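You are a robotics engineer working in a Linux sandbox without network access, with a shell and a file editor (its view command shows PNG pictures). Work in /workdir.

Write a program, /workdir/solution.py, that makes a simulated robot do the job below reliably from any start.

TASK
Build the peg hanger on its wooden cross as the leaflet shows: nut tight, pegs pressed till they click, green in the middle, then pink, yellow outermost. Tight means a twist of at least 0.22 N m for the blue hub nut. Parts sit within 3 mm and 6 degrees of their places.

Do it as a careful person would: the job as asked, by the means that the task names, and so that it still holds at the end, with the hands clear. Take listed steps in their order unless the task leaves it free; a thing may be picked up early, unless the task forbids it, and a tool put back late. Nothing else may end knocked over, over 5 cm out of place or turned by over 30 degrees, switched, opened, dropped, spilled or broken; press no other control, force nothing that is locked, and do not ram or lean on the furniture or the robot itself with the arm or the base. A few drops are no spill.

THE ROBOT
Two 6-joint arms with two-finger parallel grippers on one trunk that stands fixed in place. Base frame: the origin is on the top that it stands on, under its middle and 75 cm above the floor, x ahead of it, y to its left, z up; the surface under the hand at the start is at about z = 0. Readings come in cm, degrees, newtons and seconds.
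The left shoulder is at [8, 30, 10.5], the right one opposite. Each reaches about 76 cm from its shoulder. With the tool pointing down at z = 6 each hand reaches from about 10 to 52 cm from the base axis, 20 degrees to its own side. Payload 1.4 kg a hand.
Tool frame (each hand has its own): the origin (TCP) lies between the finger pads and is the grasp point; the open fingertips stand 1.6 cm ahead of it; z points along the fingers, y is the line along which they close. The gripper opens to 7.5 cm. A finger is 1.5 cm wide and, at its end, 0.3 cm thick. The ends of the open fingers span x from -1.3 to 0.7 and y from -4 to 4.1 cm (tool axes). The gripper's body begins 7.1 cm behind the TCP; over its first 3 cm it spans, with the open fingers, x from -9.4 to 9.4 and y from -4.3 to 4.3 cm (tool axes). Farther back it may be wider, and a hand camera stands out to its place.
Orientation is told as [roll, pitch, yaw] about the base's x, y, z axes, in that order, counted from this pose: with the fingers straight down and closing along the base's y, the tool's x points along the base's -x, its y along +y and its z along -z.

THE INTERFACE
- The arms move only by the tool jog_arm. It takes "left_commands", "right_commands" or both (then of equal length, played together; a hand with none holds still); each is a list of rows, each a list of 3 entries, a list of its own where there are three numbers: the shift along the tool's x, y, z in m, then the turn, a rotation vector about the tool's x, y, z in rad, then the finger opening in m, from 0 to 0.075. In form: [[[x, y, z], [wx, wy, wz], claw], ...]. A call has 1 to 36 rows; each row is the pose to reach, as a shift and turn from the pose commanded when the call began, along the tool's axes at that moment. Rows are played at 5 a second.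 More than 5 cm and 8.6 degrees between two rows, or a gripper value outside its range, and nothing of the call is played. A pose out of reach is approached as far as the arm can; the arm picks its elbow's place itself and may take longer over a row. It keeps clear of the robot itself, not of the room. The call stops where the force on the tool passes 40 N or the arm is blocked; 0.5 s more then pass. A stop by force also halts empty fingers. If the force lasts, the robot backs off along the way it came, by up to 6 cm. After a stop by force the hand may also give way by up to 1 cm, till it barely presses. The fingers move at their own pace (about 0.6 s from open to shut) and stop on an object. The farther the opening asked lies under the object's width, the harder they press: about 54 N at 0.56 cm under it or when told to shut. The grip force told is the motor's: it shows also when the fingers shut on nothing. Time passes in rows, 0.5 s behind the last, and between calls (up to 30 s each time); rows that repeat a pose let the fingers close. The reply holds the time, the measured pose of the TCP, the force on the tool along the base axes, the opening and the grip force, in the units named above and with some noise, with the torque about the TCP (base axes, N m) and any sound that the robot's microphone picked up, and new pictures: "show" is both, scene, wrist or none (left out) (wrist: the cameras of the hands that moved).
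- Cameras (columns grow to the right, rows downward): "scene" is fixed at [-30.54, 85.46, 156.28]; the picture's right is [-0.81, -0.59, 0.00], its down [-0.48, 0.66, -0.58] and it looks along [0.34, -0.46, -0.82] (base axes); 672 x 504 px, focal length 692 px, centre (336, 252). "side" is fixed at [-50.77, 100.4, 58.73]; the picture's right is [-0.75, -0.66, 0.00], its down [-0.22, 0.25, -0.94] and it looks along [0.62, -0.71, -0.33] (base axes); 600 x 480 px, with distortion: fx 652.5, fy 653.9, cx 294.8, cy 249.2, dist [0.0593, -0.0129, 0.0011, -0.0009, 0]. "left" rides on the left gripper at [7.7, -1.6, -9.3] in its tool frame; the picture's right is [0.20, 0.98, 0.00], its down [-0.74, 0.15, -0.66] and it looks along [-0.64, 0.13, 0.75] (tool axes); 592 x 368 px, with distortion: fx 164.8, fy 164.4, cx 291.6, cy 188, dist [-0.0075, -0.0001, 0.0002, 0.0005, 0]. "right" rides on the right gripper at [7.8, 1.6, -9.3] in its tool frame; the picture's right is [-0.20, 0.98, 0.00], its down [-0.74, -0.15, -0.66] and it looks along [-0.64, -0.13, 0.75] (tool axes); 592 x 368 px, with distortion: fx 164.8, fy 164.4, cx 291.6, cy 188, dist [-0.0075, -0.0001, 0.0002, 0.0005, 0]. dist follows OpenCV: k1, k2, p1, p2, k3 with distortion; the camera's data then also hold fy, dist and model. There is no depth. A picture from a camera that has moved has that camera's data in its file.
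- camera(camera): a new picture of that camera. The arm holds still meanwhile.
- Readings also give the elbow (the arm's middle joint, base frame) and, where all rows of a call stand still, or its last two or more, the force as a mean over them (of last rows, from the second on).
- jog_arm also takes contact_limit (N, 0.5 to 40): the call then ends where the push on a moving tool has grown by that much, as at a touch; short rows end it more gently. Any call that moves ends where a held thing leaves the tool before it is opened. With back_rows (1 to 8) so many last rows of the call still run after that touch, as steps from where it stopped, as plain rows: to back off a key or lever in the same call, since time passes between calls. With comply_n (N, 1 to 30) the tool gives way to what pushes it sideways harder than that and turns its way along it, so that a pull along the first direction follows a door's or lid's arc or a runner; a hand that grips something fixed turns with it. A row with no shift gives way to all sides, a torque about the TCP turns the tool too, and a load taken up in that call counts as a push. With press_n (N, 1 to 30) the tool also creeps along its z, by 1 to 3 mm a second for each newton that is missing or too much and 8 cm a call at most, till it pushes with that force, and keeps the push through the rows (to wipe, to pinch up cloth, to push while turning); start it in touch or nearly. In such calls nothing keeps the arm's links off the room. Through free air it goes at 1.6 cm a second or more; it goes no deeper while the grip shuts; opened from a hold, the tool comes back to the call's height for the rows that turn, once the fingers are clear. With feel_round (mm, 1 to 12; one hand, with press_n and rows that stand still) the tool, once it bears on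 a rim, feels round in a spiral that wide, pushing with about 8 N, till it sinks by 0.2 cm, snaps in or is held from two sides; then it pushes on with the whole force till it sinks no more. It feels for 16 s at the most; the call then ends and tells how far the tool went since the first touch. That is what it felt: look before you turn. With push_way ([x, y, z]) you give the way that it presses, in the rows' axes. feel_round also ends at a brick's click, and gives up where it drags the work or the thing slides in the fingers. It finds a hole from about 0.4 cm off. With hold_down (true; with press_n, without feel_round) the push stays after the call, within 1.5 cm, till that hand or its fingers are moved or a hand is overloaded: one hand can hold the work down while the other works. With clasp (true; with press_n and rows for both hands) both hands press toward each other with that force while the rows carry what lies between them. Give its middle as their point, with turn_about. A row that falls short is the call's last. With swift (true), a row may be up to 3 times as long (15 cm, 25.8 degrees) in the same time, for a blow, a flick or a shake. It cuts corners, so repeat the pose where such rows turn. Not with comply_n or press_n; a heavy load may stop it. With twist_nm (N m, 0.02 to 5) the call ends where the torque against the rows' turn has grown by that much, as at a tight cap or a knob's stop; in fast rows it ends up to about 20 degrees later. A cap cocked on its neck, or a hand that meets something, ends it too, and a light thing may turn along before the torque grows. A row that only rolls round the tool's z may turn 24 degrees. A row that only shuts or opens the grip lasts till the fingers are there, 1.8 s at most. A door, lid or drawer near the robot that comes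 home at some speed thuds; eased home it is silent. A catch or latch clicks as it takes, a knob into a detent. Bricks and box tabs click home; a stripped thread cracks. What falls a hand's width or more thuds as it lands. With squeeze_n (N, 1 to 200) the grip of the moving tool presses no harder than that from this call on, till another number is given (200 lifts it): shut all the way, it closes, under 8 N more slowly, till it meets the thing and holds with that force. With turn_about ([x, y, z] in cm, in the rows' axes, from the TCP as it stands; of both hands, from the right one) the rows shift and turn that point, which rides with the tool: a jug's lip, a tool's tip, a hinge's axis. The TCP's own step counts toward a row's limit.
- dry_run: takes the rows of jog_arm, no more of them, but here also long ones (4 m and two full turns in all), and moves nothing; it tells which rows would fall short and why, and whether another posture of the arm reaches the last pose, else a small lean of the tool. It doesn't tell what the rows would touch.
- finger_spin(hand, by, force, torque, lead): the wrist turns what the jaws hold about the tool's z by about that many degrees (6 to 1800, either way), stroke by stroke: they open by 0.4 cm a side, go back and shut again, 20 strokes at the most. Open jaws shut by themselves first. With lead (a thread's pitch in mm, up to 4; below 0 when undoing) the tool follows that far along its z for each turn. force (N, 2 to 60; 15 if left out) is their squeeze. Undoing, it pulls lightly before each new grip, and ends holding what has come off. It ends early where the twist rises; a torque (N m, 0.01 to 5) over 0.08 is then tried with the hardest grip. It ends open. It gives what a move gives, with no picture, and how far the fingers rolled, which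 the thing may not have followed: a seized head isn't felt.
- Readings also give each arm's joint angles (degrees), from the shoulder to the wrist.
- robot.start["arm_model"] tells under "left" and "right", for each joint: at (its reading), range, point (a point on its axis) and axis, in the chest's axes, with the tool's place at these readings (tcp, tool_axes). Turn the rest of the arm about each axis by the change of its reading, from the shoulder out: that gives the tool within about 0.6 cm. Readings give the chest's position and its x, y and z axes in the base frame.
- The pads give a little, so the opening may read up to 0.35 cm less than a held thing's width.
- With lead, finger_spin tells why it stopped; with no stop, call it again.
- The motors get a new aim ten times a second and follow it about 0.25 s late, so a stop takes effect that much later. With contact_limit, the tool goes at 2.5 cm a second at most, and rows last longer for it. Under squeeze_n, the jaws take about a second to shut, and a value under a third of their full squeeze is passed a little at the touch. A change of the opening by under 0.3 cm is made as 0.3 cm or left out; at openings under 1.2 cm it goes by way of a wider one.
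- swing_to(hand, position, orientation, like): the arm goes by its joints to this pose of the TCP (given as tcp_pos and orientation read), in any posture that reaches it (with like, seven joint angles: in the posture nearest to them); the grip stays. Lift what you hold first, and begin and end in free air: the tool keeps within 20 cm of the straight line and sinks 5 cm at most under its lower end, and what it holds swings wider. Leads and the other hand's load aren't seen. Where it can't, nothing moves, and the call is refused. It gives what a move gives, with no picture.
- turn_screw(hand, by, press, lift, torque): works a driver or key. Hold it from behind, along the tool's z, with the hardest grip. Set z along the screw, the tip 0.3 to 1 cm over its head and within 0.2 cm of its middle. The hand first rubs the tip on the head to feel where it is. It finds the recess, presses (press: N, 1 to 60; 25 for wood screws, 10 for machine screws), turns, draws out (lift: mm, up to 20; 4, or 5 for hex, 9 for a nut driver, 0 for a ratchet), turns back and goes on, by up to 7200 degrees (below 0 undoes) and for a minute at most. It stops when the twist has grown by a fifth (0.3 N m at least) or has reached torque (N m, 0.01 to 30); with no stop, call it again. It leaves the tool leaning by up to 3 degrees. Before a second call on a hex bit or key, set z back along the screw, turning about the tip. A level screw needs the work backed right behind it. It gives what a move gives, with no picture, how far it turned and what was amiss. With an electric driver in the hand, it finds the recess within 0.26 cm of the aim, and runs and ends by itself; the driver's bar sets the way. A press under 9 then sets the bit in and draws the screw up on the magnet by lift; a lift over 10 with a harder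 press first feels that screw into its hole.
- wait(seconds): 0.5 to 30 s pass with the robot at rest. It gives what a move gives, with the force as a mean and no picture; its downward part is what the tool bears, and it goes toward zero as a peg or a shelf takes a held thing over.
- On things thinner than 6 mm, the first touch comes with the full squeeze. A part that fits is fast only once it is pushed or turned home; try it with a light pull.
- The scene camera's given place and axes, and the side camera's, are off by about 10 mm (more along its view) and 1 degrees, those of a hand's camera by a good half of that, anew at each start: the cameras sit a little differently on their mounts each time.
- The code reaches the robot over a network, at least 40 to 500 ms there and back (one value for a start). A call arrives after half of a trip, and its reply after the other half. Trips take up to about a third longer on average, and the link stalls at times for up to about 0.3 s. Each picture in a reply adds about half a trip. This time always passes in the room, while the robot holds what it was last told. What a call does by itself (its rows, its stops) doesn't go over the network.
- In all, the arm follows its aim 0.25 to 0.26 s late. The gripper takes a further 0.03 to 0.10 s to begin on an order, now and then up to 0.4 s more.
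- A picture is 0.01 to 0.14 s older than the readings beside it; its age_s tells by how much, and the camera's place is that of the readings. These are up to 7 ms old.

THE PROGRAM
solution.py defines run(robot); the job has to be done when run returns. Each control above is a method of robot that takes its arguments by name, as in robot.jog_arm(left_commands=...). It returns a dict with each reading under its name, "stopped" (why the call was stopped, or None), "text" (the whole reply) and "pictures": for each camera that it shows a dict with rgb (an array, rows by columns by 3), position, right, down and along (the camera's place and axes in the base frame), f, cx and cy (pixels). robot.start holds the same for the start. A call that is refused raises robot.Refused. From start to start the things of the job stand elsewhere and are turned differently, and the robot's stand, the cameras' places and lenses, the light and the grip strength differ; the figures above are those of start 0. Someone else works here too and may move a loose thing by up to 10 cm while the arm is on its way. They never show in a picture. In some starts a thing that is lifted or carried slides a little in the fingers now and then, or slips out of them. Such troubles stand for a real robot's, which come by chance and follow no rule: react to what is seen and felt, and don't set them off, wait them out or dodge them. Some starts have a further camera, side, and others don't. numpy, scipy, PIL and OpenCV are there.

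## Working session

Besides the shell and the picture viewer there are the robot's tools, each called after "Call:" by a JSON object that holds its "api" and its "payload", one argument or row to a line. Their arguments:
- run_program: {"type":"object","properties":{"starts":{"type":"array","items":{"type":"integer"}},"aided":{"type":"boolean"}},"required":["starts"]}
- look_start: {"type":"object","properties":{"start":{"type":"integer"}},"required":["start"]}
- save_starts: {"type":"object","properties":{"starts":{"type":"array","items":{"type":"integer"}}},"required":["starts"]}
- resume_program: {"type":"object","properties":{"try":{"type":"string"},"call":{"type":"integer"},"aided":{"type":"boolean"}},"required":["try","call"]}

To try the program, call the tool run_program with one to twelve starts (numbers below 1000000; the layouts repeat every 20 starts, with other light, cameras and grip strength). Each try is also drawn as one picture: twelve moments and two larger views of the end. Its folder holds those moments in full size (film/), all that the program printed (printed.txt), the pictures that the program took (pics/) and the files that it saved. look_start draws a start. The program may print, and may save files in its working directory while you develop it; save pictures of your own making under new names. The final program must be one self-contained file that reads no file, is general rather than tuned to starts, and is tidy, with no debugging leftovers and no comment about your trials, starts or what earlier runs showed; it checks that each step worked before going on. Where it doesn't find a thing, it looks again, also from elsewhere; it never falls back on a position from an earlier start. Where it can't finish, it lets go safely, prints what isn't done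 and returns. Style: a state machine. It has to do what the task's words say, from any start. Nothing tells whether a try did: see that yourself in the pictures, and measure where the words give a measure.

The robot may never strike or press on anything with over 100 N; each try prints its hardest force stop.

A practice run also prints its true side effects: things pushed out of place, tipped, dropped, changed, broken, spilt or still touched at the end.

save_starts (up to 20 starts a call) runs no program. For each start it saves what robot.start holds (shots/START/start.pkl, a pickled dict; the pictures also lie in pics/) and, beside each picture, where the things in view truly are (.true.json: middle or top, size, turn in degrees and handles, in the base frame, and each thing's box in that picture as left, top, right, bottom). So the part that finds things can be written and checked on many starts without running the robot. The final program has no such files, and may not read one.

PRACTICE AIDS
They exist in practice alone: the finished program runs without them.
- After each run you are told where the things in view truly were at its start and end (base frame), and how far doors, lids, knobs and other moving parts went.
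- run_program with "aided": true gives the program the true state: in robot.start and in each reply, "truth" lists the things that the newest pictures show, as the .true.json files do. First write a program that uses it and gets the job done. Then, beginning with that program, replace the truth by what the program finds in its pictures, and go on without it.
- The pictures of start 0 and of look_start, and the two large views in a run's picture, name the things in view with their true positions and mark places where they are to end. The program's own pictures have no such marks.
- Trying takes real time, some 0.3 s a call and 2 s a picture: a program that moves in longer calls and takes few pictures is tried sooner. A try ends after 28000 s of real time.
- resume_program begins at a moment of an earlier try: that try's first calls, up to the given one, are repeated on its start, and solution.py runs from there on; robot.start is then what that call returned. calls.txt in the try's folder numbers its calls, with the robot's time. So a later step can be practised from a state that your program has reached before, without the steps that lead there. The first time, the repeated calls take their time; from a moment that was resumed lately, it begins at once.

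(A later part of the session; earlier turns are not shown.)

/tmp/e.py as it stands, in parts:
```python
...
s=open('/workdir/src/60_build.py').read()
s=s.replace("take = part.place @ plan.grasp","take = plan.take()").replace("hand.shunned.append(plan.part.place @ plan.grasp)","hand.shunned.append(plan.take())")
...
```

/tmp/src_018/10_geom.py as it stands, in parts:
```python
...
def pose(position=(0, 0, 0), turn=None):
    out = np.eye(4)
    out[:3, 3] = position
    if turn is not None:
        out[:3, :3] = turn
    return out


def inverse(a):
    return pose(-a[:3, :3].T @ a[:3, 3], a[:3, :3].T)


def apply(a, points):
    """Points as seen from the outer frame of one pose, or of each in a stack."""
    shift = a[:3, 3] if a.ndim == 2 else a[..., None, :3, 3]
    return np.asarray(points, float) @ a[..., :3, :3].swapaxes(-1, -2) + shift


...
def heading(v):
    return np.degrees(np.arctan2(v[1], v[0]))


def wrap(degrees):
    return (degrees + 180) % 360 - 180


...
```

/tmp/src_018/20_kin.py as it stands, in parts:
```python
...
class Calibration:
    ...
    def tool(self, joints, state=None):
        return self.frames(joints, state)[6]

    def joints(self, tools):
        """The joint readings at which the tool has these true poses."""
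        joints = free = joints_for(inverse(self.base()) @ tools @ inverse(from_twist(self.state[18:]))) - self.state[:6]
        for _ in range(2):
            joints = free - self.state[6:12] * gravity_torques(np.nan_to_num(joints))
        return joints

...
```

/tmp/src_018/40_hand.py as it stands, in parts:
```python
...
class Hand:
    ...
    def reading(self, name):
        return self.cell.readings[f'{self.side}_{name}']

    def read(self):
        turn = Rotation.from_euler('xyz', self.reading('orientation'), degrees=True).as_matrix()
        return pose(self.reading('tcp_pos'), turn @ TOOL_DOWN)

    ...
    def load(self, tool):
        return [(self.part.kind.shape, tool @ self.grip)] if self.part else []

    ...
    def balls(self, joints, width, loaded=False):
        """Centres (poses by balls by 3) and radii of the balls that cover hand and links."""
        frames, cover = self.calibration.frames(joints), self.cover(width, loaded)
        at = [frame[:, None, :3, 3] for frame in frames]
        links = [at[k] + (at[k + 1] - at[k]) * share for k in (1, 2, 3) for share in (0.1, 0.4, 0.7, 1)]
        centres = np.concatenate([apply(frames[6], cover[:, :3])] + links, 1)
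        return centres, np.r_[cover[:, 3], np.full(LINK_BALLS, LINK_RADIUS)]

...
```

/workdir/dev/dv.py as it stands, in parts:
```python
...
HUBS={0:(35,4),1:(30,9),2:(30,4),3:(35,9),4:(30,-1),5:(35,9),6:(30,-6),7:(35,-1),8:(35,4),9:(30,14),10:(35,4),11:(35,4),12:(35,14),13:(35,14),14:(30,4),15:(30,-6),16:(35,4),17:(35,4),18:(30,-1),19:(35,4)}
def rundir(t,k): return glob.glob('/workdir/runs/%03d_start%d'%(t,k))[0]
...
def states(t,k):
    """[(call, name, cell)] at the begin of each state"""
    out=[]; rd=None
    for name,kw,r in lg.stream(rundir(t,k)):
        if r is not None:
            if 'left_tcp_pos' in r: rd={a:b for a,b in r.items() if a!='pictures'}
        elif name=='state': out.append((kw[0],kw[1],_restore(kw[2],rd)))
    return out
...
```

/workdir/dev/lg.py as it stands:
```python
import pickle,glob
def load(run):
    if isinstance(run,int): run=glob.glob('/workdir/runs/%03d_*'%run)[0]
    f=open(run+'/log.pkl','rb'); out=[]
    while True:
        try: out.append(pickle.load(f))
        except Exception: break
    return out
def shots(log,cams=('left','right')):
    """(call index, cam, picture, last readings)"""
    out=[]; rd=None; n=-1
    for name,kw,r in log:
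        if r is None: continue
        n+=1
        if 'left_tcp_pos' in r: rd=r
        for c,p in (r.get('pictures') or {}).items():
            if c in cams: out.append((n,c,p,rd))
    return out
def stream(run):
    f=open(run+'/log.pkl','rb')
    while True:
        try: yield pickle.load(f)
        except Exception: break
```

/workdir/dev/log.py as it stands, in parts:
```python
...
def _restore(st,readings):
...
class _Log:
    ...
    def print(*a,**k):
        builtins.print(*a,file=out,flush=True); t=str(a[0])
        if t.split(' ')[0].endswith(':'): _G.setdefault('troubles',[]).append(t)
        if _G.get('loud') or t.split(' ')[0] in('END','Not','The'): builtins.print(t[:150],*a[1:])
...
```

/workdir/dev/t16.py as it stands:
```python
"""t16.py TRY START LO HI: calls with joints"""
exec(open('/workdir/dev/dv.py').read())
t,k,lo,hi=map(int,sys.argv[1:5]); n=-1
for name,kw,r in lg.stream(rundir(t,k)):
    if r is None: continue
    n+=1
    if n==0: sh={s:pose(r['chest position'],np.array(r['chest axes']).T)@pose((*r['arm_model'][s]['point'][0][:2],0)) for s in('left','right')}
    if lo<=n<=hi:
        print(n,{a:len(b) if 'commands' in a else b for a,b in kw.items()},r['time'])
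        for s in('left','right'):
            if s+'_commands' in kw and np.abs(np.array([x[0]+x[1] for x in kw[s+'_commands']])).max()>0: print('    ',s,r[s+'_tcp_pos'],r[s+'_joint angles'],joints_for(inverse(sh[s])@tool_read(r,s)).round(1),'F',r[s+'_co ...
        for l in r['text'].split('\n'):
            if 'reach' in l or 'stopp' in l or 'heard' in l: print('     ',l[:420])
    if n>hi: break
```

View /workdir/runs/018_start94/film.png

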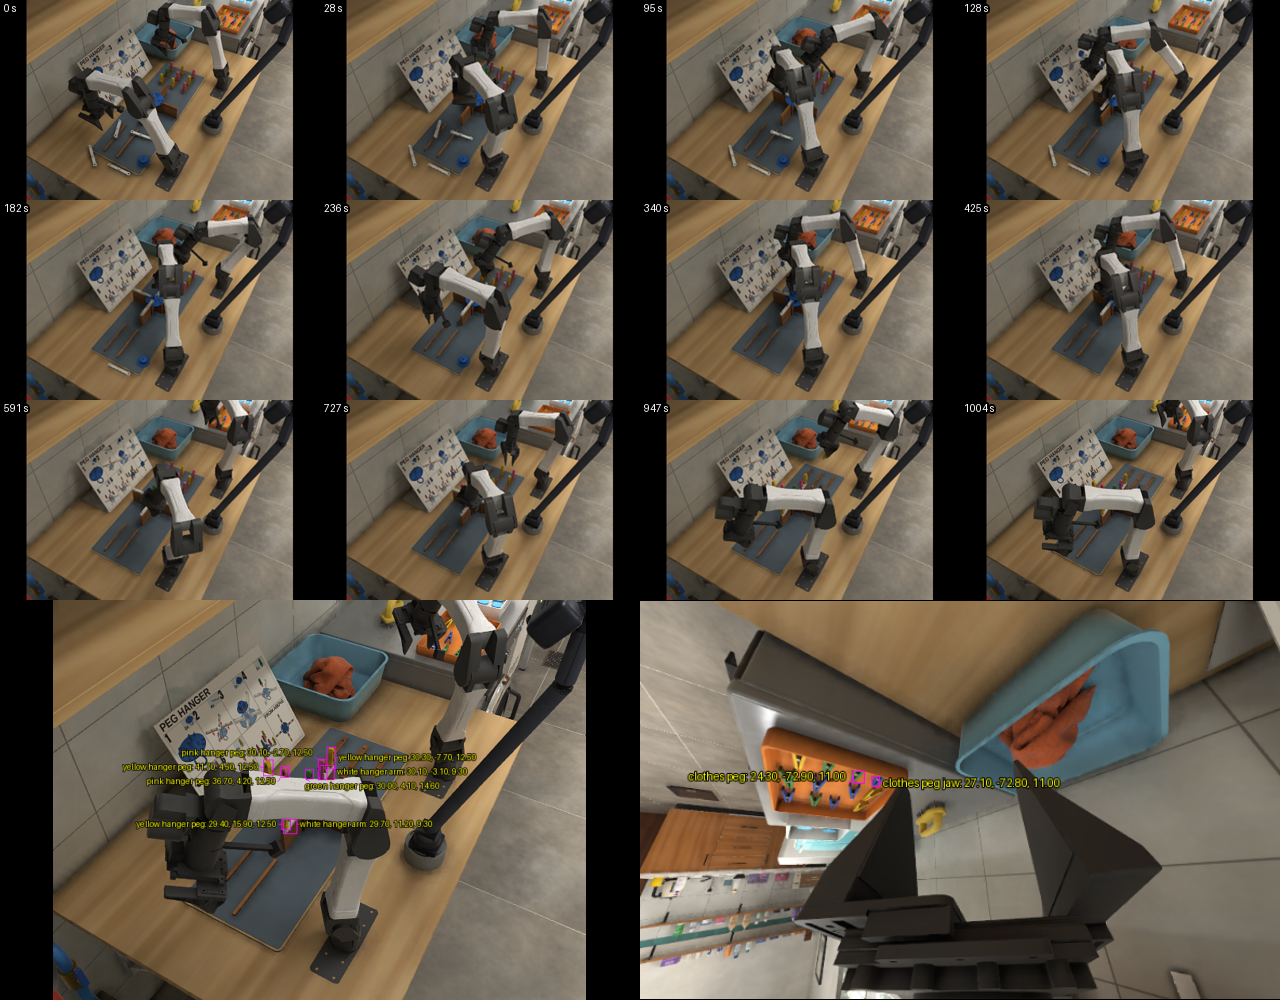

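```bash
cd /workdir; cat > dev/t71.py <<'E'
"""t71.py TRY [STARTS]: true yaw of board, hub and seated arms at each state"""
exec(open('/workdir/dev/dv.py').read())
t=int(sys.argv[1])
for k in sys.argv[2:] or sorted(d.split('start')[1] for d in glob.glob('/workdir/runs/%03d_start*'%t)):
    k=int(k); H=np.array(HUBS[k%20]); cur={}; last=None; print('==',k); prev=None
    for name,kw,r in lg.stream(rundir(t,k)):
        if r is not None:
            for x in r.get('truth') or []:
                if 'centre' not in x: continue
                c=np.array(x['centre']); 
                if x['name'] in('blue hanger hub','peg hanger board'): cur[x['name'][-5:]]='%.1f,%.1f/%.0f'%(*(c[:2]-H),x['yaw']+90)
                if 'hanger arm' in x['name'] and abs(c[2]-9.3)<.15 and abs(np.linalg.norm(c[:2]-H)-7.15)<.4:
                    b=heading(c[:2]-H); q=round(b/90)%4; cur['a%d'%q]='%+.0f(%+.1f)'%(wrap(x['yaw']-90*q),wrap(b-90*q))
        elif name=='state':
            if kw[1] in('tighten','survey','finish') or prev in('tighten',) or (kw[1]=='screw' and prev!='screw'):
                print('  ',kw[0],kw[1][:4],' '.join('%s %s'%(a,b) for a,b in sorted(cur.items())))
            prev=kw[1]
E
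export OMP_NUM_THREADS=1; timeout 500 python dev/t71.py 18 94 91 83 87 | cut -c1-170; grep -A48 "^TIGHTEN" runs/018_start94/trace.txt | grep -v "^      " | cut -c1-130 | head -60
```

```text
== 94
   3 surv board 0.0,0.0/0 r hub 0.0,0.0/0
   100 surv a0 -2(-0.8) a1 -1(+0.8) a2 -1(+0.0) a3 -1(+0.0) board 0.0,0.0/0 r hub -0.1,0.0/1
   129 scre a0 -1(-1.6) a1 -1(+0.8) a2 -1(+0.0) a3 +0(-0.8) board 0.0,0.0/0 r hub -0.1,-0.1/0
   194 tigh a0 +0(-0.8) a1 -1(-0.8) a2 +0(-0.8) a3 +0(-1.6) board 0.0,0.0/0 r hub 0.0,0.0/-2
   231 choo a0 -1(-0.8) a1 +0(-0.8) a2 +1(-1.6) a3 -1(-1.6) board 0.0,0.0/0 r hub 0.0,0.1/-2
   231 surv a0 -1(-0.8) a1 +0(-0.8) a2 +1(-1.6) a3 -1(-1.6) board 0.0,0.0/0 r hub 0.0,0.1/-2
   455 surv a0 +3(+2.4) a1 +3(+2.4) a2 +4(+1.6) a3 +2(+0.8) board 0.0,0.0/0 r hub 0.0,0.1/1
   459 fini a0 +3(+2.4) a1 +3(+2.4) a2 +4(+1.6) a3 +2(+0.8) board 0.0,0.0/0 r hub 0.0,0.1/1
== 91
   3 surv board 0.0,0.0/0 r hub 0.0,0.0/0
   116 surv a0 -2(-0.8) a1 -1(-0.8) a2 -1(+0.0) a3 -2(+0.0) board 0.0,0.0/0 r hub 0.0,0.0/1
   140 scre a0 -2(-0.8) a1 -1(+0.0) a2 -1(+0.0) a3 -2(+0.0) board 0.0,0.0/0 r hub 0.0,0.0/1
   229 tigh a0 -2(+0.0) a1 -2(-0.8) a2 -1(-0.8) a3 +0(+0.0) board 0.0,0.0/0 r hub 0.0,0.0/1
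   257 choo a0 -2(-0.8) a1 +0(+0.0) a2 +3(+0.8) a3 +0(+0.0) board 0.0,0.0/0 r hub 0.1,0.1/0
   257 surv a0 -2(-0.8) a1 +0(+0.0) a2 +3(+0.8) a3 +0(+0.0) board 0.0,0.0/0 r hub 0.1,0.1/0
   471 surv a0 -3(-1.6) a1 +0(-0.8) a2 +2(+0.0) a3 -1(-1.6) board 0.0,0.0/0 r hub 0.0,0.1/-1
   475 fini a0 -3(-1.6) a1 +0(-0.8) a2 +2(+0.0) a3 -1(-1.6) board 0.0,0.0/0 r hub 0.0,0.1/-1
== 83
   3 surv board 0.0,0.0/0 r hub 0.0,0.0/0
   101 surv a0 -1(+0.0) a1 -1(+0.0) a2 -2(-0.8) a3 -1(+0.8) board 0.0,0.0/0 r hub 0.0,0.1/1
   129 scre a0 -1(+0.0) a1 -1(+0.0) a2 -2(-0.8) a3 +0(+0.0) board 0.0,0.0/0 r hub 0.0,0.0/1
   195 tigh a0 +2(+0.8) a1 +0(+0.8) a2 -1(+0.0) a3 +1(+0.0) board 0.0,0.0/0 r hub 0.0,0.0/1
   226 choo a0 -1(-0.8) a1 +0(-0.8) a2 +1(-0.8) a3 -2(-2.5) board 0.0,0.0/0 r hub 0.0,0.1/-1
   226 surv a0 -1(-0.8) a1 +0(-0.8) a2 +1(-0.8) a3 -2(-2.5) board 0.0,0.0/0 r hub 0.0,0.1/-1
   448 surv a0 +1(+0.0) a1 +1(+0.8) a2 +3(+0.8) a3 -1(-0.8) board 0.0,0.0/0 r hub 0.0,0.0/0
   452 fini a0 +1(+0.0) a1 +1(+0.8) a2 +3(+0.8) a3 -1(-0.8) board 0.0,0.0/0 r hub 0.0,0.0/0
== 87
   3 surv board 0.0,0.0/0 r hub 0.0,0.0/0
   102 surv a0 -1(-0.8) a1 -2(-0.8) a2 +0(+1.6) a3 -2(-0.8) board 0.0,0.0/0 r hub 0.0,-0.1/1
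   133 scre a0 -1(-0.8) a1 -2(-0.8) a2 +0(+0.8) a3 -2(-0.8) board 0.0,0.0/0 r hub 0.0,-0.1/1
   215 tigh a0 -1(-1.6) a1 -1(-1.6) a2 -1(+0.0) a3 +1(+0.0) board 0.0,0.0/0 r hub 0.0,-0.1/-1
   246 choo a0 -1(-2.4) a1 -2(-1.6) a2 +2(+0.8) a3 +1(+0.0) board 0.0,0.0/0 r hub 0.0,-0.1/-1
   246 surv a0 -1(-2.4) a1 -2(-1.6) a2 +2(+0.8) a3 +1(+0.0) board 0.0,0.0/0 r hub 0.0,-0.1/-1
   468 surv a0 -2(-3.2) a1 -2(-1.6) a2 +1(+0.8) a3 +1(-0.8) board 0.0,0.0/0 r hub -0.1,-0.1/-1
   473 fini a0 -2(-3.2) a1 -2(-1.6) a2 +1(+0.8) a3 +1(-0.8) board 0.0,0.0/0 r hub -0.1,-0.1/-1
TIGHTEN n=194 t=470 cpu=74 
    shut 197 3.29 57.4
    turn 198 yaw 97.5 M [0.0, 0.05, 0.14] F [-0.8, 0.5, 0.5] [(10.9, -172.0), (5.9, -93.0)]
    turn 199 yaw 95.4 M [-0.1, -0.13, 0.32] F [-3.5, 2.7, 0.7] [(10.9, -174.0), (5.9, -94.0)]
    turn 200 yaw 93.8 M [0.0, -0.06, 0.33] F [-1.3, -0.1, 0.8] [(10.9, -176.0), (5.9, -94.0)]
    turn 201 yaw 91.9 M [0.06, 0.12, 0.35] F [-0.8, 1.0, -0.9] [(10.9, -178.0), (5.9, -94.0)]
    turn 202 yaw 89.1 M [0.37, 0.06, 0.13] F [-1.7, -0.6, 0.3] [(10.9, 180.0), (5.9, -94.0)]
    turn 203 yaw 85.7 M [0.18, 0.08, 0.2] F [-0.9, 0.5, -0.4] [(10.9, 176.0), (5.9, -93.0)]
    turn 204 yaw 83.8 M [0.25, -0.01, 0.25] F [-2.3, 0.0, -0.2] [(10.9, 174.0), (5.9, -93.0)]
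    turn 205 yaw 82.1 M [0.17, 0.06, 0.25] F [-0.7, -0.2, 1.0] [(10.9, 173.0), (5.9, -94.0)]
    turn 206 yaw 80.3 M [0.05, 0.09, 0.3] F [0.3, 0.4, 0.2] [(10.9, 171.0), (5.9, -94.0)]
    turn 207 yaw 78.8 M [0.1, 0.06, 0.34] F [-1.0, 0.8, 0.2] [(10.9, 169.0), (5.9, -94.0)]
    turn 208 yaw 77.2 M [0.12, 0.04, 0.43] F [-1.5, 0.8, -0.2] [(10.9, 168.0), (5.9, -94.0)]
    turn 209 yaw 75.2 M [-0.06, -0.03, 0.5] F [-3.7, 2.4, 0.3] [(10.9, 166.0), (5.9, -94.0)]
    turn 210 yaw 73.3 M [0.0, -0.01, 0.5] F [-3.5, 2.6, 0.2] [(10.9, 165.0), (5.9, -94.0)]
    turn 211 yaw 71.5 M [-0.1, -0.06, 0.47] F [-4.9, 2.5, 0.2] [(10.9, 165.0), (5.9, -94.0)]
    turn 212 yaw 68.7 M [-0.01, 0.05, 0.4] F [-1.7, 0.8, 0.9] [(10.9, 165.0), (5.9, -94.0)]
    turn 213 yaw 66.5 M [0.04, 0.08, 0.34] F [0.0, 0.7, -0.1] [(10.9, 165.0), (5.9, -94.0)]
    turn 214 yaw 63.4 M [0.04, 0.05, 0.23] F [1.3, -2.1, 1.8] [(10.9, 166.0), (5.9, -94.0)]
    turn 215 yaw 62.1 M [0.01, -0.03, 0.31] F [-0.8, 0.9, 0.5] [(10.9, 165.0), (5.9, -94.0)]
    turn 216 yaw 61.0 M [0.0, 0.03, 0.46] F [-1.3, 1.0, 0.8] [(10.9, 165.0), (5.9, -94.0)]
    turn 217 yaw 59.7 M [0.01, 0.0, 0.5] F [-3.0, 3.0, 0.8] [(10.9, 165.0), (5.9, -94.0)]
    turn 218 yaw 57.9 M [0.1, 0.03, 0.62] F [-0.3, -1.7, -0.6] [(10.9, 164.0), (5.9, -94.0)]
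    turn 219 yaw 56.8 M [0.05, 0.06, 0.62] F [-0.6, -0.2, 0.2] [(10.9, 163.0), (5.9, -94.0)]
    turn 220 yaw 55.6 M [-0.03, -0.09, 0.67] F [-1.7, 0.6, -1.2] [(10.9, 162.0), (5.9, -94.0)]
    turn 221 yaw 55.7 M [0.05, -0.05, 0.5] F [0.4, -0.5, 0.2] [(10.9, 162.0), (5.9, -94.0)]
    turn 222 yaw 55.8 M [-0.02, -0.06, 0.34] F [0.7, -0.4, 0.6] [(10.9, 162.0), (5.9, -94.0)]
    turn 223 yaw 56.1 M [-0.02, 0.02, 0.17] F [-1.0, 1.4, -0.7] [(10.9, 162.0), (5.9, -94.0)]
    turn 224 yaw 56.7 M [-0.04, 0.0, -0.04] F [-0.1, 0.6, -0.2] [(10.9, 163.0), (5.9, -93.0)]
    turn 226 yaw 57.3 M [0.03, 0.12, -0.02] F [2.3, -2.2, 1.9] [(10.9, 163.0), (5.9, -93.0)]
    turn 228 yaw 57.6 M [-0.02, 0.11, -0.06] F [1.1, -0.7, 0.2] [(10.9, 163.0), (5.9, -93.0)]
CHOOSE n=231 t=515 cpu=78 
SURVEY n=231 t=515 cpu=78 
    measure 238 pink peg sup 0.69/13 [ -7.54 -30.96   4.43] y-90.4 t0.1 | off [-0.04  0.04 -0.07] y-90.0 t0
    measure 238 yellow peg sup 0.71/7 [ -7.51 -25.     4.51] y89.1 t0.2 | off [-0.01 -0.    0.01] y-90.0 t0
CHOOSE n=238 t=538 cpu=80 
FETCH n=238 t=538 cpu=81 right green peg cost 2.2 seat grasp [ 0.53 -0.    4.  ] lean 24/24 open 3.5 end [-0.01  0.04 11.46]
    shut 244 1.19 56.9
CARRY n=246 t=555 cpu=82 
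    sight 249 [-0.11 -0.22  4.48] [-0.5 -0.7  0.7] [-0.18  0.19 18.99] y-89.3 t0.8 | off [ 0.02 -0.01 -0.01] y-89.0 t0 F [-0.9, -1
ALIGN n=249 t=564 cpu=83 right green peg cost 1.2 seat grasp [ 0.47 -0.02  3.84] lean 26/25 open 3.4 end [ 0.02  0.05 11.42]
    sight 252 [0.07 0.04 1.32] [-0.1  0.8 -0.3] [ 0.06 -0.04 15.83] y-90.3 t0.8 | off [ 0.06 -0.04  0.03] y-90.0 t1 F [1.2, 1.6, 1
PRESS n=252 t=568 cpu=84 
```

```bash
cd /workdir; grep -n -B14 -A22 "^PRESS: the arms" runs/018_start89/trace.txt | cut -c1-170; grep -n -B6 -A10 "has met something" runs/018_start84/trace.txt | cut -c1-170
```

```text
42-    push 51 F [-0.1, 0.7, 1.9]
43-    sight 52 [0.02 0.08 0.06] [-0.4  0.2 -0.1] [-0.08  7.15  9.33] y89.9 t0.5 | off [0.02 0.05 0.03] y90.0 t3 F [0.1, 1.3, 1.4]
44-CHOOSE n=56 t=174 cpu=50 
45-FETCH n=56 t=174 cpu=51 left white arm cost 0.7 seat grasp [3.35 0.   1.75] lean 7/0 open 3.4 end [-0.01 -2.42  8.28]
46-    shut 60 1.09 57.4
47-CARRY n=62 t=189 cpu=52 
48-    sight 65 [-0.17  0.17  3.88] [-0.7 -0.   0.8] [ 0.2  -6.98 13.17] y-89.2 t0.7 | off [-0.    0.02  0.07] y-89.0 t0 F [0.9, -1.2, 0.8]
49-ALIGN n=65 t=201 cpu=53 left white arm cost 0.3 seat grasp [ 3.34 -0.01  1.64] lean 7/0 open 3.3 end [-0.05 -2.4   8.29]
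50-    sight 68 [0.03 0.03 1.46] [-0.2  0.  -0.2] [-0.03 -7.18 10.74] y-90.2 t0.2 | off [-0.03  0.02  0.04] y-90.0 t1 F [1.1, -0.9, -0.1]
51-PRESS n=68 t=206 cpu=53 
52-    push 70 F [1.4, -1.1, 9.3]
53-    push 71 F [1.3, -0.7, 2.3]
54-    sight 72 [0.04 0.05 0.04] [0.2 0.  0. ] [ 0.01 -7.19  9.32] y-90.0 t0.2 | off [0.01 0.01 0.02] y-90.0 t1 F [1.6, -1.3, 2.1]
55-    ! 75 None None OUT OF REACH
56:PRESS: the arms have come too near each other
57-RECOVER n=75 t=217 cpu=54 
58-    ! 76 None None OUT OF REACH
59-RECOVER: the arms have come too near each other
60-RECOVER n=76 t=218 cpu=54 
61-    ! 77 None None OUT OF REACH
62-RECOVER: the arms have come too near each other
63-RECOVER n=77 t=220 cpu=54 
64-    ! 78 None None OUT OF REACH
65-RECOVER: the arms have come too near each other
66-RECOVER n=78 t=221 cpu=54 
67-    ! 79 None None OUT OF REACH
68-RECOVER: the arms have come too near each other
69-RECOVER n=79 t=222 cpu=54 
70-    ! 80 None None OUT OF REACH
71-RECOVER: the arms have come too near each other
72-RECOVER n=80 t=223 cpu=54 
73-SURVEY n=82 t=227 cpu=54 
74-    measure 89 blue nut sup 0.00/0 [-13.03  18.     2.26] y4.5 t3.9 | off [-0.13 -0.2  -0.04] y171.0 t0
75-    measure 89 pink peg sup 0.00/0 [ -7.52 -19.01   4.54] y-91.1 t0.3 | off [-0.02 -0.01  0.04] y-90.0 t0
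76-    measure 89 pink peg sup 0.00/0 [ -7.51 -31.     4.52] y-90.3 t0.2 | off [-0.01 -0.    0.02] y-90.0 t0
77-    measure 89 yellow peg sup 0.00/0 [ -7.52 -25.01   4.54] y89.1 t0.2 | off [-0.02 -0.01  0.04] y-90.0 t0
78-    measure 89 yellow peg sup 0.82/17 [ -0.52 -31.01   4.51] y88.5 t0.4 | off [-0.02 -0.01  0.01] y-90.0 t0
256-CHOOSE n=376 t=844 cpu=127 
257-FETCH n=376 t=844 cpu=130 right yellow peg cost 2.3 seat grasp [ 0.49 -0.    4.07] lean 16/16 open 3.5 end [11.79 -0.19  9.4 ]
258-    measure 377 yellow peg sup 0.00/0 [ -0.58 -30.96   4.7 ] y-89.7 t0.2 | off [-0.08  0.04  0.2 ] y-90.0 t0
259-    shut 381 1.22 55.2
260-CARRY n=383 t=859 cpu=131 
261-    ! eased 385 right
262:CARRY: the right arm has met something
263-RECOVER n=385 t=864 cpu=131 
264-CARRY n=385 t=864 cpu=131 
265-    grip changed [-0.26 -0.04  0.27] [-0.4  1.  -0.5]
266-    sight 387 [-1.61 -1.05  4.3 ] [-4.2  3.1  0.8] [13.24  0.67 16.84] y-179.9 t5.2 | off [0.04 0.07 0.04] y180.0 t5 F [0.2, 0.4, -1.3]
267-ALIGN n=387 t=871 cpu=133 right yellow peg cost 1.7 seat grasp [ 0.83 -0.05  4.35] lean 18/16 open 3.4 end [11.78 -0.14  9.45]
268-    sight 390 [1.05 0.83 1.42] [ 1.8 -1.5 -0.1] [10.81 -0.93 13.94] y179.1 t2.3 | off [ 0.01 -0.03  0.04] y179.0 t3 F [0.1, 1.5, 0.2]
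269-    sight 391 [0.26 0.08 1.69] [0.2 0.6 0.7] [11.49 -0.28 14.21] y179.8 t0.6 | off [-0.01  0.02  0.01] y180.0 t0 F [-5.0, -4.9, -4.1]
270-    sight 392 [-0.03 -0.02  1.66] [-0.6  0.   0.4] [11.79 -0.23 14.18] y179.5 t0.7 | off [-0.01  0.07  0.08] y179.0 t0 F [-0.2, -0.8, -0.9]
271-PRESS n=392 t=879 cpu=134 
272-    push 394 F [-1.1, -1.0, 9.0]
--
359-      pink peg [ 6.82 -0.2  12.52] y179.5 t0.4 | off [ 0.02 -0.    0.02] y-1.0 t0 seat [ 0.06 -0.05  0.01] [-0.4 -0.1  0.5]
360-      yellow peg [-11.8    0.19  12.57] y-0.9 t0.3 | off [-0.   -0.01  0.07] y0.0 t0 seat [ 0.01 -0.03  0.08] [ 0.1 -0.2 -0.9]
361-      yellow peg [ -0.18 -11.89  12.56] y90.6 t0.3 | off [-0.08 -0.09  0.06] y91.0 t0 seat [0.   0.   0.03] [ 0.4 -0.4  0.7]
362-      yellow peg [ 0.16 11.78 12.57] y-88.5 t0.1 | off [-0.04 -0.02  0.07] y-89.0 t0 seat [ 0.02 -0.02  0.01] [-0.2  0.3  1.4]
363-      yellow peg [11.81 -0.22 12.51] y179.3 t0.4 | off [0.01 0.08 0.01] y178.0 t0 seat [0.04 0.06 0.01] [ 0.4 -0.   0.3]
364-      white arm [-7.14  0.15  9.3 ] y-179.9 t0.3 | off [-0.04 -0.05  0.  ] y180.0 t0 seat [ 0.02 -0.19  0.  ] [0.2 0.2 0.1]
365:END t=1069 calls=481 cpu=166 rss=282 setbacks=1.8 {'CARRY: the right arm has met something': 1}
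```

```bash
cd /workdir; export OMP_NUM_THREADS=1; python dev/t16.py 18 89 74 82 | cut -c1-330; python dev/t16.py 18 84 383 392 | cut -c1-260; cat dev/t52.py
```

```text
74 {'show': 'none', 'left_commands': 1, 'squeeze_n': 200} 216.3
75 {'show': 'none', 'left_commands': 2} 217.4
     left [28.96, 6.37, 10.09] [50.7, 13.3, 0.0, 94.6, 65.1, 89.8, -40.2] [-50.7  13.2  94.7  65.   -0.2  40.2] F [0.4, 0.7, -0.3] 2.18
      left hand out of reach, approached as far as the arm can: row 1 (row 1: the arm would meet the other arm; short by 0.3 cm and 0.0 degrees)
76 {'show': 'none', 'left_commands': 6} 218.5
     left [28.97, 6.36, 10.08] [50.7, 13.3, 0.0, 94.6, 65.1, 89.8, -40.2] [-50.7  13.3  94.7  65.   -0.2  40.2] F [0.3, -0.1, -0.6] 2.18
      left hand out of reach, approached as far as the arm can: row 1 (row 1: the arm would meet the other arm; short by 0.7 cm and 0.0 degrees)
77 {'show': 'none', 'left_commands': 6} 219.6
     left [28.97, 6.35, 10.09] [50.7, 13.3, 0.0, 94.6, 65.1, 89.8, -40.2] [-50.7  13.3  94.6  65.   -0.2  40.2] F [-0.6, -0.5, -0.1] 2.18
      left hand out of reach, approached as far as the arm can: row 1 (row 1: the arm would meet the other arm; short by 0.7 cm and 0.0 degrees)
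78 {'show': 'none', 'left_commands': 6} 220.7
     left [29.0, 6.28, 10.51] [50.7, 13.3, 0.0, 93.7, 65.9, 89.8, -40.4] [-50.8  13.3  93.7  65.9  -0.2  40.4] F [-2.3, 2.6, -3.1] 2.18
      left hand out of reach, approached as far as the arm can: row 1 (row 1: the arm would meet the other arm; short by 0.5 cm and 0.0 degrees)
79 {'show': 'none', 'left_commands': 6} 221.8
     left [29.01, 6.26, 10.59] [50.7, 13.3, 0.0, 93.5, 66.0, 89.8, -40.4] [-50.8  13.2  93.6  66.   -0.1  40.3] F [-0.1, 0.8, -0.1] 2.18
      left hand out of reach, approached as far as the arm can: row 1 (row 1: the arm would meet the other arm; short by 0.7 cm and 0.0 degrees)
80 {'show': 'none', 'left_commands': 6} 222.9
     left [29.01, 6.26, 10.6] [50.7, 13.3, 0.0, 93.5, 66.0, 89.8, -40.4] [-50.8  13.2  93.6  66.   -0.1  40.3] F [-0.8, 0.3, -0.3] 2.18
      left hand out of reach, approached as far as the arm can: row 1 (row 1: the arm would meet the other arm; short by 0.7 cm and 0.0 degrees)
81 {'show': 'none', 'left_commands': 6} 225.0
     left [29.05, 6.45, 14.44] [50.5, 13.3, 0.0, 84.7, 74.9, 89.8, -40.8] [-50.6  13.3  84.7  74.9  -0.1  40.8] F [-0.3, -0.2, -0.1] 2.18
82 {'show': 'none', 'right_commands': 5} 226.9
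     right [19.64, -12.11, 16.78] [44.5, -2.8, 0.0, 97.7, 85.2, 89.0, 41.0] [44.6 -2.8 97.7 85.2  1.1 41. ] F [-1.2, -0.9, -2.8] 0.0
383 {'show': 'none', 'right_commands': 2} 859.2
     right [29.54, -19.92, 9.51] [21.6, -9.3, 0.0, 119.1, 60.0, 73.7, -68.9] [ 21.7  -9.4 119.2  59.9  16.2 -68.9] F [1.6, 0.6, 0.0] 1.21
384 {'show': 'none', 'right_commands': 15} 863.0
     right [42.62, 1.27, 19.06] [40.5, 41.1, 0.0, 33.8, 81.5, 100.0, 41.7] [ 40.5  41.   33.8  81.4 -10.1  41.6] F [-5.5, -5.0, -4.5] 1.21
385 {'show': 'none', 'right_commands': 1} 864.0
     right [42.52, 1.1, 18.82] [40.5, 40.5, 0.0, 35.2, 81.1, 100.1, 41.6] [ 40.5  40.5  35.2  81.  -10.1  41.6] F [-4.5, -3.4, -3.7] 1.21
386 {'show': 'none', 'right_commands': 2} 865.1
     right [42.26, 1.08, 18.78] [40.7, 40.6, 0.0, 35.0, 81.7, 100.2, 41.7] [ 40.7  40.6  34.9  81.7 -10.1  41.7] F [-2.0, -2.8, -2.1] 1.21
387 {'show': 'wrist', 'left_commands': 20, 'right_commands': 20} 870.9
     left [49.61, 16.16, 15.33] [14.6, 26.4, 0.0, 67.3, 59.8, 75.3, -25.1] [-14.6  26.4  67.3  59.8 -14.7  25. ] F [0.9, -0.3, 1.2] 0.0
388 {'show': 'none', 'right_commands': 3} 872.8
     right [41.1, 0.76, 16.79] [41.7, 40.8, 0.0, 38.6, 82.6, 101.6, 43.4] [ 41.7  40.9  38.4  82.8 -11.6  43.4] F [-5.4, -5.5, -5.3] 1.21
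389 {'show': 'none', 'right_commands': 1} 873.6
     right [40.44, 0.0, 16.13] [41.5, 39.7, 0.0, 41.8, 82.9, 101.6, 43.2] [ 41.5  39.7  41.8  82.9 -11.5  43.2] F [2.4, 2.4, 0.9] 1.21
390 {'show': 'wrist', 'right_commands': 3, 'left_commands': 3} 874.9
     right [40.0, -0.4, 15.64] [41.6, 38.5, 0.0, 44.8, 82.1, 101.6, 43.2] [ 41.5  38.6  44.7  82.2 -11.6  43.2] F [0.1, 1.5, 0.2] 1.21
391 {'show': 'wrist', 'right_commands': 4, 'left_commands': 4} 876.9
     right [40.74, 0.16, 15.94] [41.4, 38.4, 0.0, 44.6, 80.0, 101.3, 42.8] [ 41.4  38.4  44.6  80.  -11.3  42.7] F [-5.0, -4.9, -4.1] 1.21
392 {'show': 'wrist', 'right_commands': 3, 'left_commands': 3} 878.8
     right [41.0, 0.19, 15.92] [41.1, 38.6, 0.0, 44.4, 79.7, 101.1, 42.9] [ 41.1  38.7  44.3  79.7 -11.   42.9] F [-0.2, -0.8, -0.9] 1.21
"""t52.py (TRY START LO HI)...: per call: asked shift, lag of the reading behind the command, force"""
exec(open('/workdir/dev/dv.py').read())
for t,k,lo,hi in zip(*[iter(map(int,sys.argv[1:]))]*4):
    n=-1; C={}; print('==',t,k)
    for name,kw,r in lg.stream(rundir(t,k)):
        if r is None:
            if name=='state' and lo<=n<=hi: print('  ',kw[1])
            continue
        n+=1
        if n==0: sh={s:pose(r['chest position'],np.array(r['chest axes']).T)@pose((*r['arm_model'][s]['point'][0][:2],0)) for s in('left','right')}
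        for s in('left','right'):
            R=tool_read(r,s)
            if n==0: C[s]=R; continue
            rows=kw.get(s+'_commands')
            if not rows: continue
            x=np.r_[np.array(rows[-1][0])*100,rows[-1][1]]; old=C[s]; C[s]=C[s]@from_twist(x)
            if not np.abs(x).max(): continue
            ev=('OOR ' if 'out of reach' in r['text'] else '')+('GUARD ' if 'meet the other' in r['text'] else '')+(r['stopped'] or '')[:20]
            if lo<=n<=hi: print(n,s[0],len(rows),'ask',C[s][:3,3]-old[:3,3],'at',R[:3,3].round(1),'lag',C[s][:3,3]-R[:3,3],'%.1f'%gap(C[s],R)[1],'F',r[s+'_contact_force'],joints_for(inverse(sh[s])@R).round(0),ev)
            if r['stopped'] or 'GUARD' in ev: C[s]=R
        if n>hi: break
```

```bash
cd /workdir; export OMP_NUM_THREADS=1; python dev/t52.py 18 84 382 396 | cut -c1-200; cat > dev/t72.py <<'E'
exec(open('/workdir/dev/dv.py').read())
S=states(18,89); n,name,cell=[s for s in S if s[1]=='recover'][0]
l,r=cell.hands; cell.arms_apart=0
a,ra=l.balls(l.joints()[None],l.reading('width'),True); b,rb=r.balls(r.joints()[None],r.reading('width'),True)
D=np.linalg.norm(a[0][:,None]-b[0],axis=2)-ra[:,None]-rb
for k in np.argsort(D.ravel())[:6]:
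    i,j=np.unravel_index(k,D.shape); print('%.1f'%D[i,j],i-len(ra),ra[i],a[0][i].round(1),apply(inverse(l.tool()),a[0][i]).round(1),'|',j-len(rb),rb[j],b[0][j].round(1),apply(inverse(r.tool()),b[0][j]).round(1))
print(l.joints(),r.joints())
# the same in read space
for h in cell.hands: h.calibration.state=np.zeros(24); h.calibration.origin=h.shoulder
a,ra=l.balls(l.joints()[None],l.reading('width'),True); b,rb=r.balls(r.joints()[None],r.reading('width'),True)
D=np.linalg.norm(a[0][:,None]-b[0],axis=2)-ra[:,None]-rb
for k in np.argsort(D.ravel())[:6]:
    i,j=np.unravel_index(k,D.shape); print('%.1f'%D[i,j],i-len(ra),ra[i],a[0][i].round(1),apply(inverse(l.tool()),a[0][i]).round(1),'|',j-len(rb),rb[j],b[0][j].round(1),apply(inverse(r.tool()),b[0][j]).round(1))
E
python dev/t72.py
```

```text
== 18 84
382 r 3 ask [0.14 0.01 1.56] at [ 29.5 -20.1   7. ] lag [0.19 0.16 0.24] 0.3 F [0.6, 0.1, -0.9] [ 21.  -8. 124.  55.  16. -69.] 
383 r 2 ask [0.07 0.15 2.42] at [ 29.5 -19.9   9.5] lag [0.17 0.16 0.18] 0.3 F [1.6, 0.6, 0.0] [ 22.  -9. 119.  60.  16. -69.] 
   carry
384 r 15 ask [11.73 20.06  8.74] at [42.6  1.3 19.1] lag [-1.17 -0.96 -0.63] 4.5 F [-5.5, -5.0, -4.5] [ 41.  41.  34.  81. -10.  42.] 
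385 r 1 ask [1.17 0.96 0.63] at [42.5  1.1 18.8] lag [0.1  0.17 0.24] 0.5 F [-4.5, -3.4, -3.7] [ 40.  41.  35.  81. -10.  42.] 
   recover
   carry
386 r 2 ask [-1.25 -0.89 -0.72] at [42.3  1.1 18.8] lag [-0.89 -0.7  -0.44] 3.3 F [-2.0, -2.8, -2.1] [ 41.  41.  35.  82. -10.  42.] 
387 l 20 ask [31.48  1.93  2.96] at [49.6 16.2 15.3] lag [ 0.19 -0.02  0.36] 0.4 F [0.9, -0.3, 1.2] [-15.  26.  67.  60. -15.  25.] 
   align
388 r 3 ask [-1.49 -0.75 -1.76] at [41.1  0.8 16.8] lag [-1.22 -1.13 -0.21] 4.0 F [-5.4, -5.5, -5.3] [ 42.  41.  38.  83. -12.  43.] 
389 r 1 ask [-0.27 -0.39 -0.42] at [40.4  0.  16.1] lag [-0.83 -0.76  0.04] 2.4 F [2.4, 2.4, 0.9] [ 42.  40.  42.  83. -12.  43.] 
390 r 3 ask [ 0.4   0.38 -0.41] at [40.  -0.4 15.6] lag [0.01 0.02 0.12] 0.5 F [0.1, 1.5, 0.2] [ 42.  39.  45.  82. -12.  43.] 
391 r 4 ask [0.96 0.69 0.06] at [40.7  0.2 15.9] lag [ 0.23  0.15 -0.12] 0.3 F [-5.0, -4.9, -4.1] [ 41.  38.  45.  80. -11.  43.] 
392 r 3 ask [ 0.31  0.07 -0.3 ] at [41.   0.2 15.9] lag [ 0.28  0.18 -0.4 ] 0.6 F [-0.2, -0.8, -0.9] [ 41.  39.  44.  80. -11.  43.] 
   press
393 r 7 ask [-0.07  0.05 -1.87] at [41.   0.3 14.3] lag [ 0.19  0.12 -0.69] 0.7 F [1.9, 2.5, 5.4] [ 41.  37.  50.  75. -11.  43.] 
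394 r 4 ask [-1.32 -1.01 -3.21] at [41.   0.3 14.1] lag [-1.05 -0.9  -3.62] 7.5 F [-1.1, -1.0, 9.0] [ 41.  38.  50.  76. -11.  44.] 
395 r 4 ask [1.32 1.01 3.21] at [41.   0.3 14.4] lag [ 0.2   0.13 -0.7 ] 0.5 F [-1.7, -3.1, -1.9] [ 41.  38.  50.  76. -11.  44.] 
6.1 -34 1.9 [ -1.6 -13.4  17.5] [-7.9 -1.1 -7.6] | -32 1.9 [ -2.7 -22.8  20.6] [-7.8  3.4 -7.6]
6.2 -35 1.9 [ -3.8 -13.4  17.5] [-7.9 -3.4 -7.6] | -28 1.9 [ -5.1 -22.7  20.6] [-5.4  3.4 -7.6]
6.2 -35 1.9 [ -3.8 -13.4  17.5] [-7.9 -3.4 -7.6] | -32 1.9 [ -2.7 -22.8  20.6] [-7.8  3.4 -7.6]
6.6 -33 1.9 [  0.7 -13.4  17.6] [-7.9  1.1 -7.6] | -32 1.9 [ -2.7 -22.8  20.6] [-7.8  3.4 -7.6]
6.6 -34 1.9 [ -1.6 -13.4  17.5] [-7.9 -1.1 -7.6] | -28 1.9 [ -5.1 -22.7  20.6] [-5.4  3.4 -7.6]
6.7 -35 1.9 [ -3.8 -13.4  17.5] [-7.9 -3.4 -7.6] | -24 1.9 [ -7.4 -22.7  20.7] [-3.   3.4 -7.6]
[-50.69  13.25  94.69  65.03  -0.2   40.18] [ 44.88  -3.71 107.    76.71   1.06  41.19]
4.2 -34 1.9 [27.1 -0.6 18.3] [-7.9 -1.1 -7.6] | -32 1.9 [27.1 -8.3 20.6] [-7.8  3.4 -7.6]
4.4 -35 1.9 [24.9 -0.6 18.1] [-7.9 -3.4 -7.6] | -28 1.9 [24.8 -8.4 20.7] [-5.4  3.4 -7.6]
4.4 -33 1.9 [29.4 -0.7 18.5] [-7.9  1.1 -7.6] | -32 1.9 [27.1 -8.3 20.6] [-7.8  3.4 -7.6]
4.6 -35 1.9 [24.9 -0.6 18.1] [-7.9 -3.4 -7.6] | -32 1.9 [27.1 -8.3 20.6] [-7.8  3.4 -7.6]
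4.7 -34 1.9 [27.1 -0.6 18.3] [-7.9 -1.1 -7.6] | -28 1.9 [24.8 -8.4 20.7] [-5.4  3.4 -7.6]
4.9 -35 1.9 [24.9 -0.6 18.1] [-7.9 -3.4 -7.6] | -24 1.9 [22.4 -8.6 20.7] [-3.   3.4 -7.6]
```

```bash
cd /workdir; cat > dev/t73.py <<'E'
"""t73.py TRIES: hub yaw from the eyes vs truth, arms relative to it (after the surveys with the nut on)"""
exec(open('/workdir/dev/dv.py').read())
for t in map(int,sys.argv[1:]):
  for k in sorted(int(d.split('start')[1]) for d in glob.glob('/workdir/runs/%03d_start*'%t)):
    if not os.path.exists(rundir(t,k)+'/log.pkl'): continue
    H=np.array(HUBS[k%20]); cur={}; prev=None; out=[]
    for name,kw,r in lg.stream(rundir(t,k)):
        if r is not None:
            if 'left_tcp_pos' in r: rd={a:b for a,b in r.items() if a!='pictures'}
            for x in r.get('truth') or []:
                if 'centre' not in x: continue
                c=np.array(x['centre'])
                if x['name']=='blue hanger hub': cur['h']=x['yaw']+90
                if 'hanger arm' in x['name'] and abs(c[2]-9.3)<.15 and abs(np.linalg.norm(c[:2]-H)-7.15)<.4:
                    q=round(heading(c[:2]-H)/90)%4; cur[q]=wrap(x['yaw']-90*q)
        elif name=='state':
            if prev=='survey':
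                cell=_restore(kw[2],rd)
                if cell.seats[4].part:
                    A=[inverse(pose(turn=s.local[:3,:3]))@s.part.place for s in cell.seats[:4]]
                    hy=np.mean([heading(a[:2,3]) for a in A]); ys=np.array([heading(a[:3,0]) for a in A])
                    out.append('hub %+.1f/%+.0f rel %s / %s'%(hy,cur['h'],(ys-hy).round(1),[int(cur[q]-cur['h']) for q in (0,1,3,2)]))
            prev=kw[1]
    print(k,' | '.join(out[:1]+out[1:][-1:]))
E
export OMP_NUM_THREADS=1; timeout 560 python dev/t73.py 18 14
```

```text
81 hub -4.2/-3 rel [4.  4.3 3.  3.8] / [3, 3, 2, 3] | hub -3.5/-2 rel [3.6 3.9 2.6 3.2] / [2, 3, 1, 2]
83 hub -2.6/-1 rel [2.1 2.8 0.8 3.9] / [0, 1, -1, 2] | hub -0.9/+0 rel [1.2 2.5 0.5 3.5] / [1, 1, -1, 3]
84 hub -4.1/-2 rel [3.4 4.5 4.4 4.4] / [1, 2, 2, 2] | hub -3.3/-2 rel [2.3 3.4 3.1 3.4] / [1, 2, 2, 2]
87 hub -2.2/-1 rel [0.6 0.5 3.5 3.9] / [0, -1, 2, 3] | hub -1.7/-1 rel [-0.3 -0.7  2.6  3. ] / [-1, -1, 2, 2]
89 hub -4.3/-2 rel [3.6 4.8 3.8 3.8] / [1, 3, 1, 1] | hub -3.5/-2 rel [3.5 4.3 3.4 3. ] / [2, 3, 2, 2]
90 hub -3.8/-3 rel [2.7 3.4 3.8 4.2] / [2, 3, 3, 4] | hub -3.7/-3 rel [2.6 2.9 3.9 4.1] / [2, 2, 3, 4]
91 hub -0.4/+0 rel [-1.5  0.9  0.1  3.2] / [-2, 0, 0, 3] | hub -1.2/-1 rel [-1.5  0.9  0.1  3.3] / [-2, 1, 0, 3]
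94 hub -3.7/-2 rel [3.1 4.3 2.6 4.5] / [1, 2, 1, 3] | hub -1.0/+1 rel [3.9 4.3 3.  4.9] / [2, 2, 1, 3]
95 hub -4.5/-3 rel [4.4 3.7 4.7 4.7] / [3, 2, 3, 3] | hub -4.2/-3 rel [3.4 3.4 4.1 4.4] / [2, 2, 3, 3]
98 hub -2.4/-1 rel [1.1 2.9 4.  1. ] / [0, 2, 3, 0] | hub -2.4/-1 rel [1.  3.5 4.1 1. ] / [0, 2, 3, 0]
60 hub -3.6/-2 rel [3.8 4.1 3.3 4.1] / [2, 3, 2, 3] | hub -3.6/-2 rel [4.1 4.3 3.3 4.1] / [3, 3, 2, 3]
61 hub -4.1/-3 rel [4.2 3.6 4.1 4.5] / [3, 3, 3, 3] | hub -4.0/-3 rel [4.5 3.7 4.1 4.6] / [4, 3, 3, 3]
64 
65 hub -4.5/-3 rel [4.2 4.5 4.3 4.1] / [3, 3, 3, 3] | hub -4.5/-3 rel [4.3 4.7 4.3 4.3] / [3, 3, 3, 3]
66 hub -4.5/-3 rel [4.1 4.6 4.4 4.9] / [3, 3, 3, 3] | hub -4.0/-3 rel [3.9 4.6 4.3 4.7] / [3, 4, 3, 4]
67 hub -4.0/-3 rel [3.9 4.  4.4 4.1] / [3, 3, 3, 3] | hub -4.0/-3 rel [4.3 4.3 4.7 4.4] / [3, 3, 4, 3]
72 hub -4.3/-3 rel [3.  4.3 4.2 3.9] / [3, 3, 3, 3] | hub -3.5/-2 rel [3.8 4.  4.6 3.8] / [3, 3, 3, 2]
74 hub -4.4/-3 rel [4.5 4.3 3.9 4.7] / [3, 3, 3, 3] | hub -4.0/-3 rel [4.4 4.5 4.4 4.2] / [3, 4, 3, 3]
75 hub -4.9/-3 rel [4.6 4.6 4.6 5. ] / [3, 3, 3, 3] | hub -4.8/-3 rel [4.4 4.3 4.6 5.1] / [3, 2, 3, 3]
79 hub -3.9/-2 rel [3.5 3.6 4.1 4.6] / [1, 2, 2, 3] | hub -3.1/-2 rel [2.3 2.8 3.4 3.9] / [2, 2, 2, 3]
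```

```bash
cd /workdir; ls start0 start0/pics; python - <<'E'
import json,glob
for f in sorted(glob.glob('/workdir/start0/pics/*.json'))[:8]:
    d=json.load(open(f)); print(f,list(d.keys()) if isinstance(d,dict) else len(d))
d=json.load(open('/workdir/shots/0/pics/000_scene.true.json')); print(d.keys()); print({k for t in d['things'] for k in t}); print({k:v for k,v in d.items() if k!='things'})
E
```

```text
start0:
pics

start0/pics:
000_left.json
000_left.png
000_right.json
000_right.png
000_scene.json
000_scene.png
000_side.json
000_side.png
/workdir/start0/pics/000_left.json ['position', 'right', 'down', 'along', 'f', 'cx', 'cy', 'fy', 'dist', 'model', 'age_s']
/workdir/start0/pics/000_right.json ['position', 'right', 'down', 'along', 'f', 'cx', 'cy', 'fy', 'dist', 'model', 'age_s']
/workdir/start0/pics/000_scene.json ['position', 'right', 'down', 'along', 'f', 'cx', 'cy', 'age_s']
/workdir/start0/pics/000_side.json ['position', 'right', 'down', 'along', 'f', 'cx', 'cy', 'fy', 'dist', 'model', 'age_s']
dict_keys(['time_s', 'things'])
{'centre', 'box', 'tilt', 'name', 'foot_top_z', 'size', 'yaw'}
{'time_s': 0.0}
```

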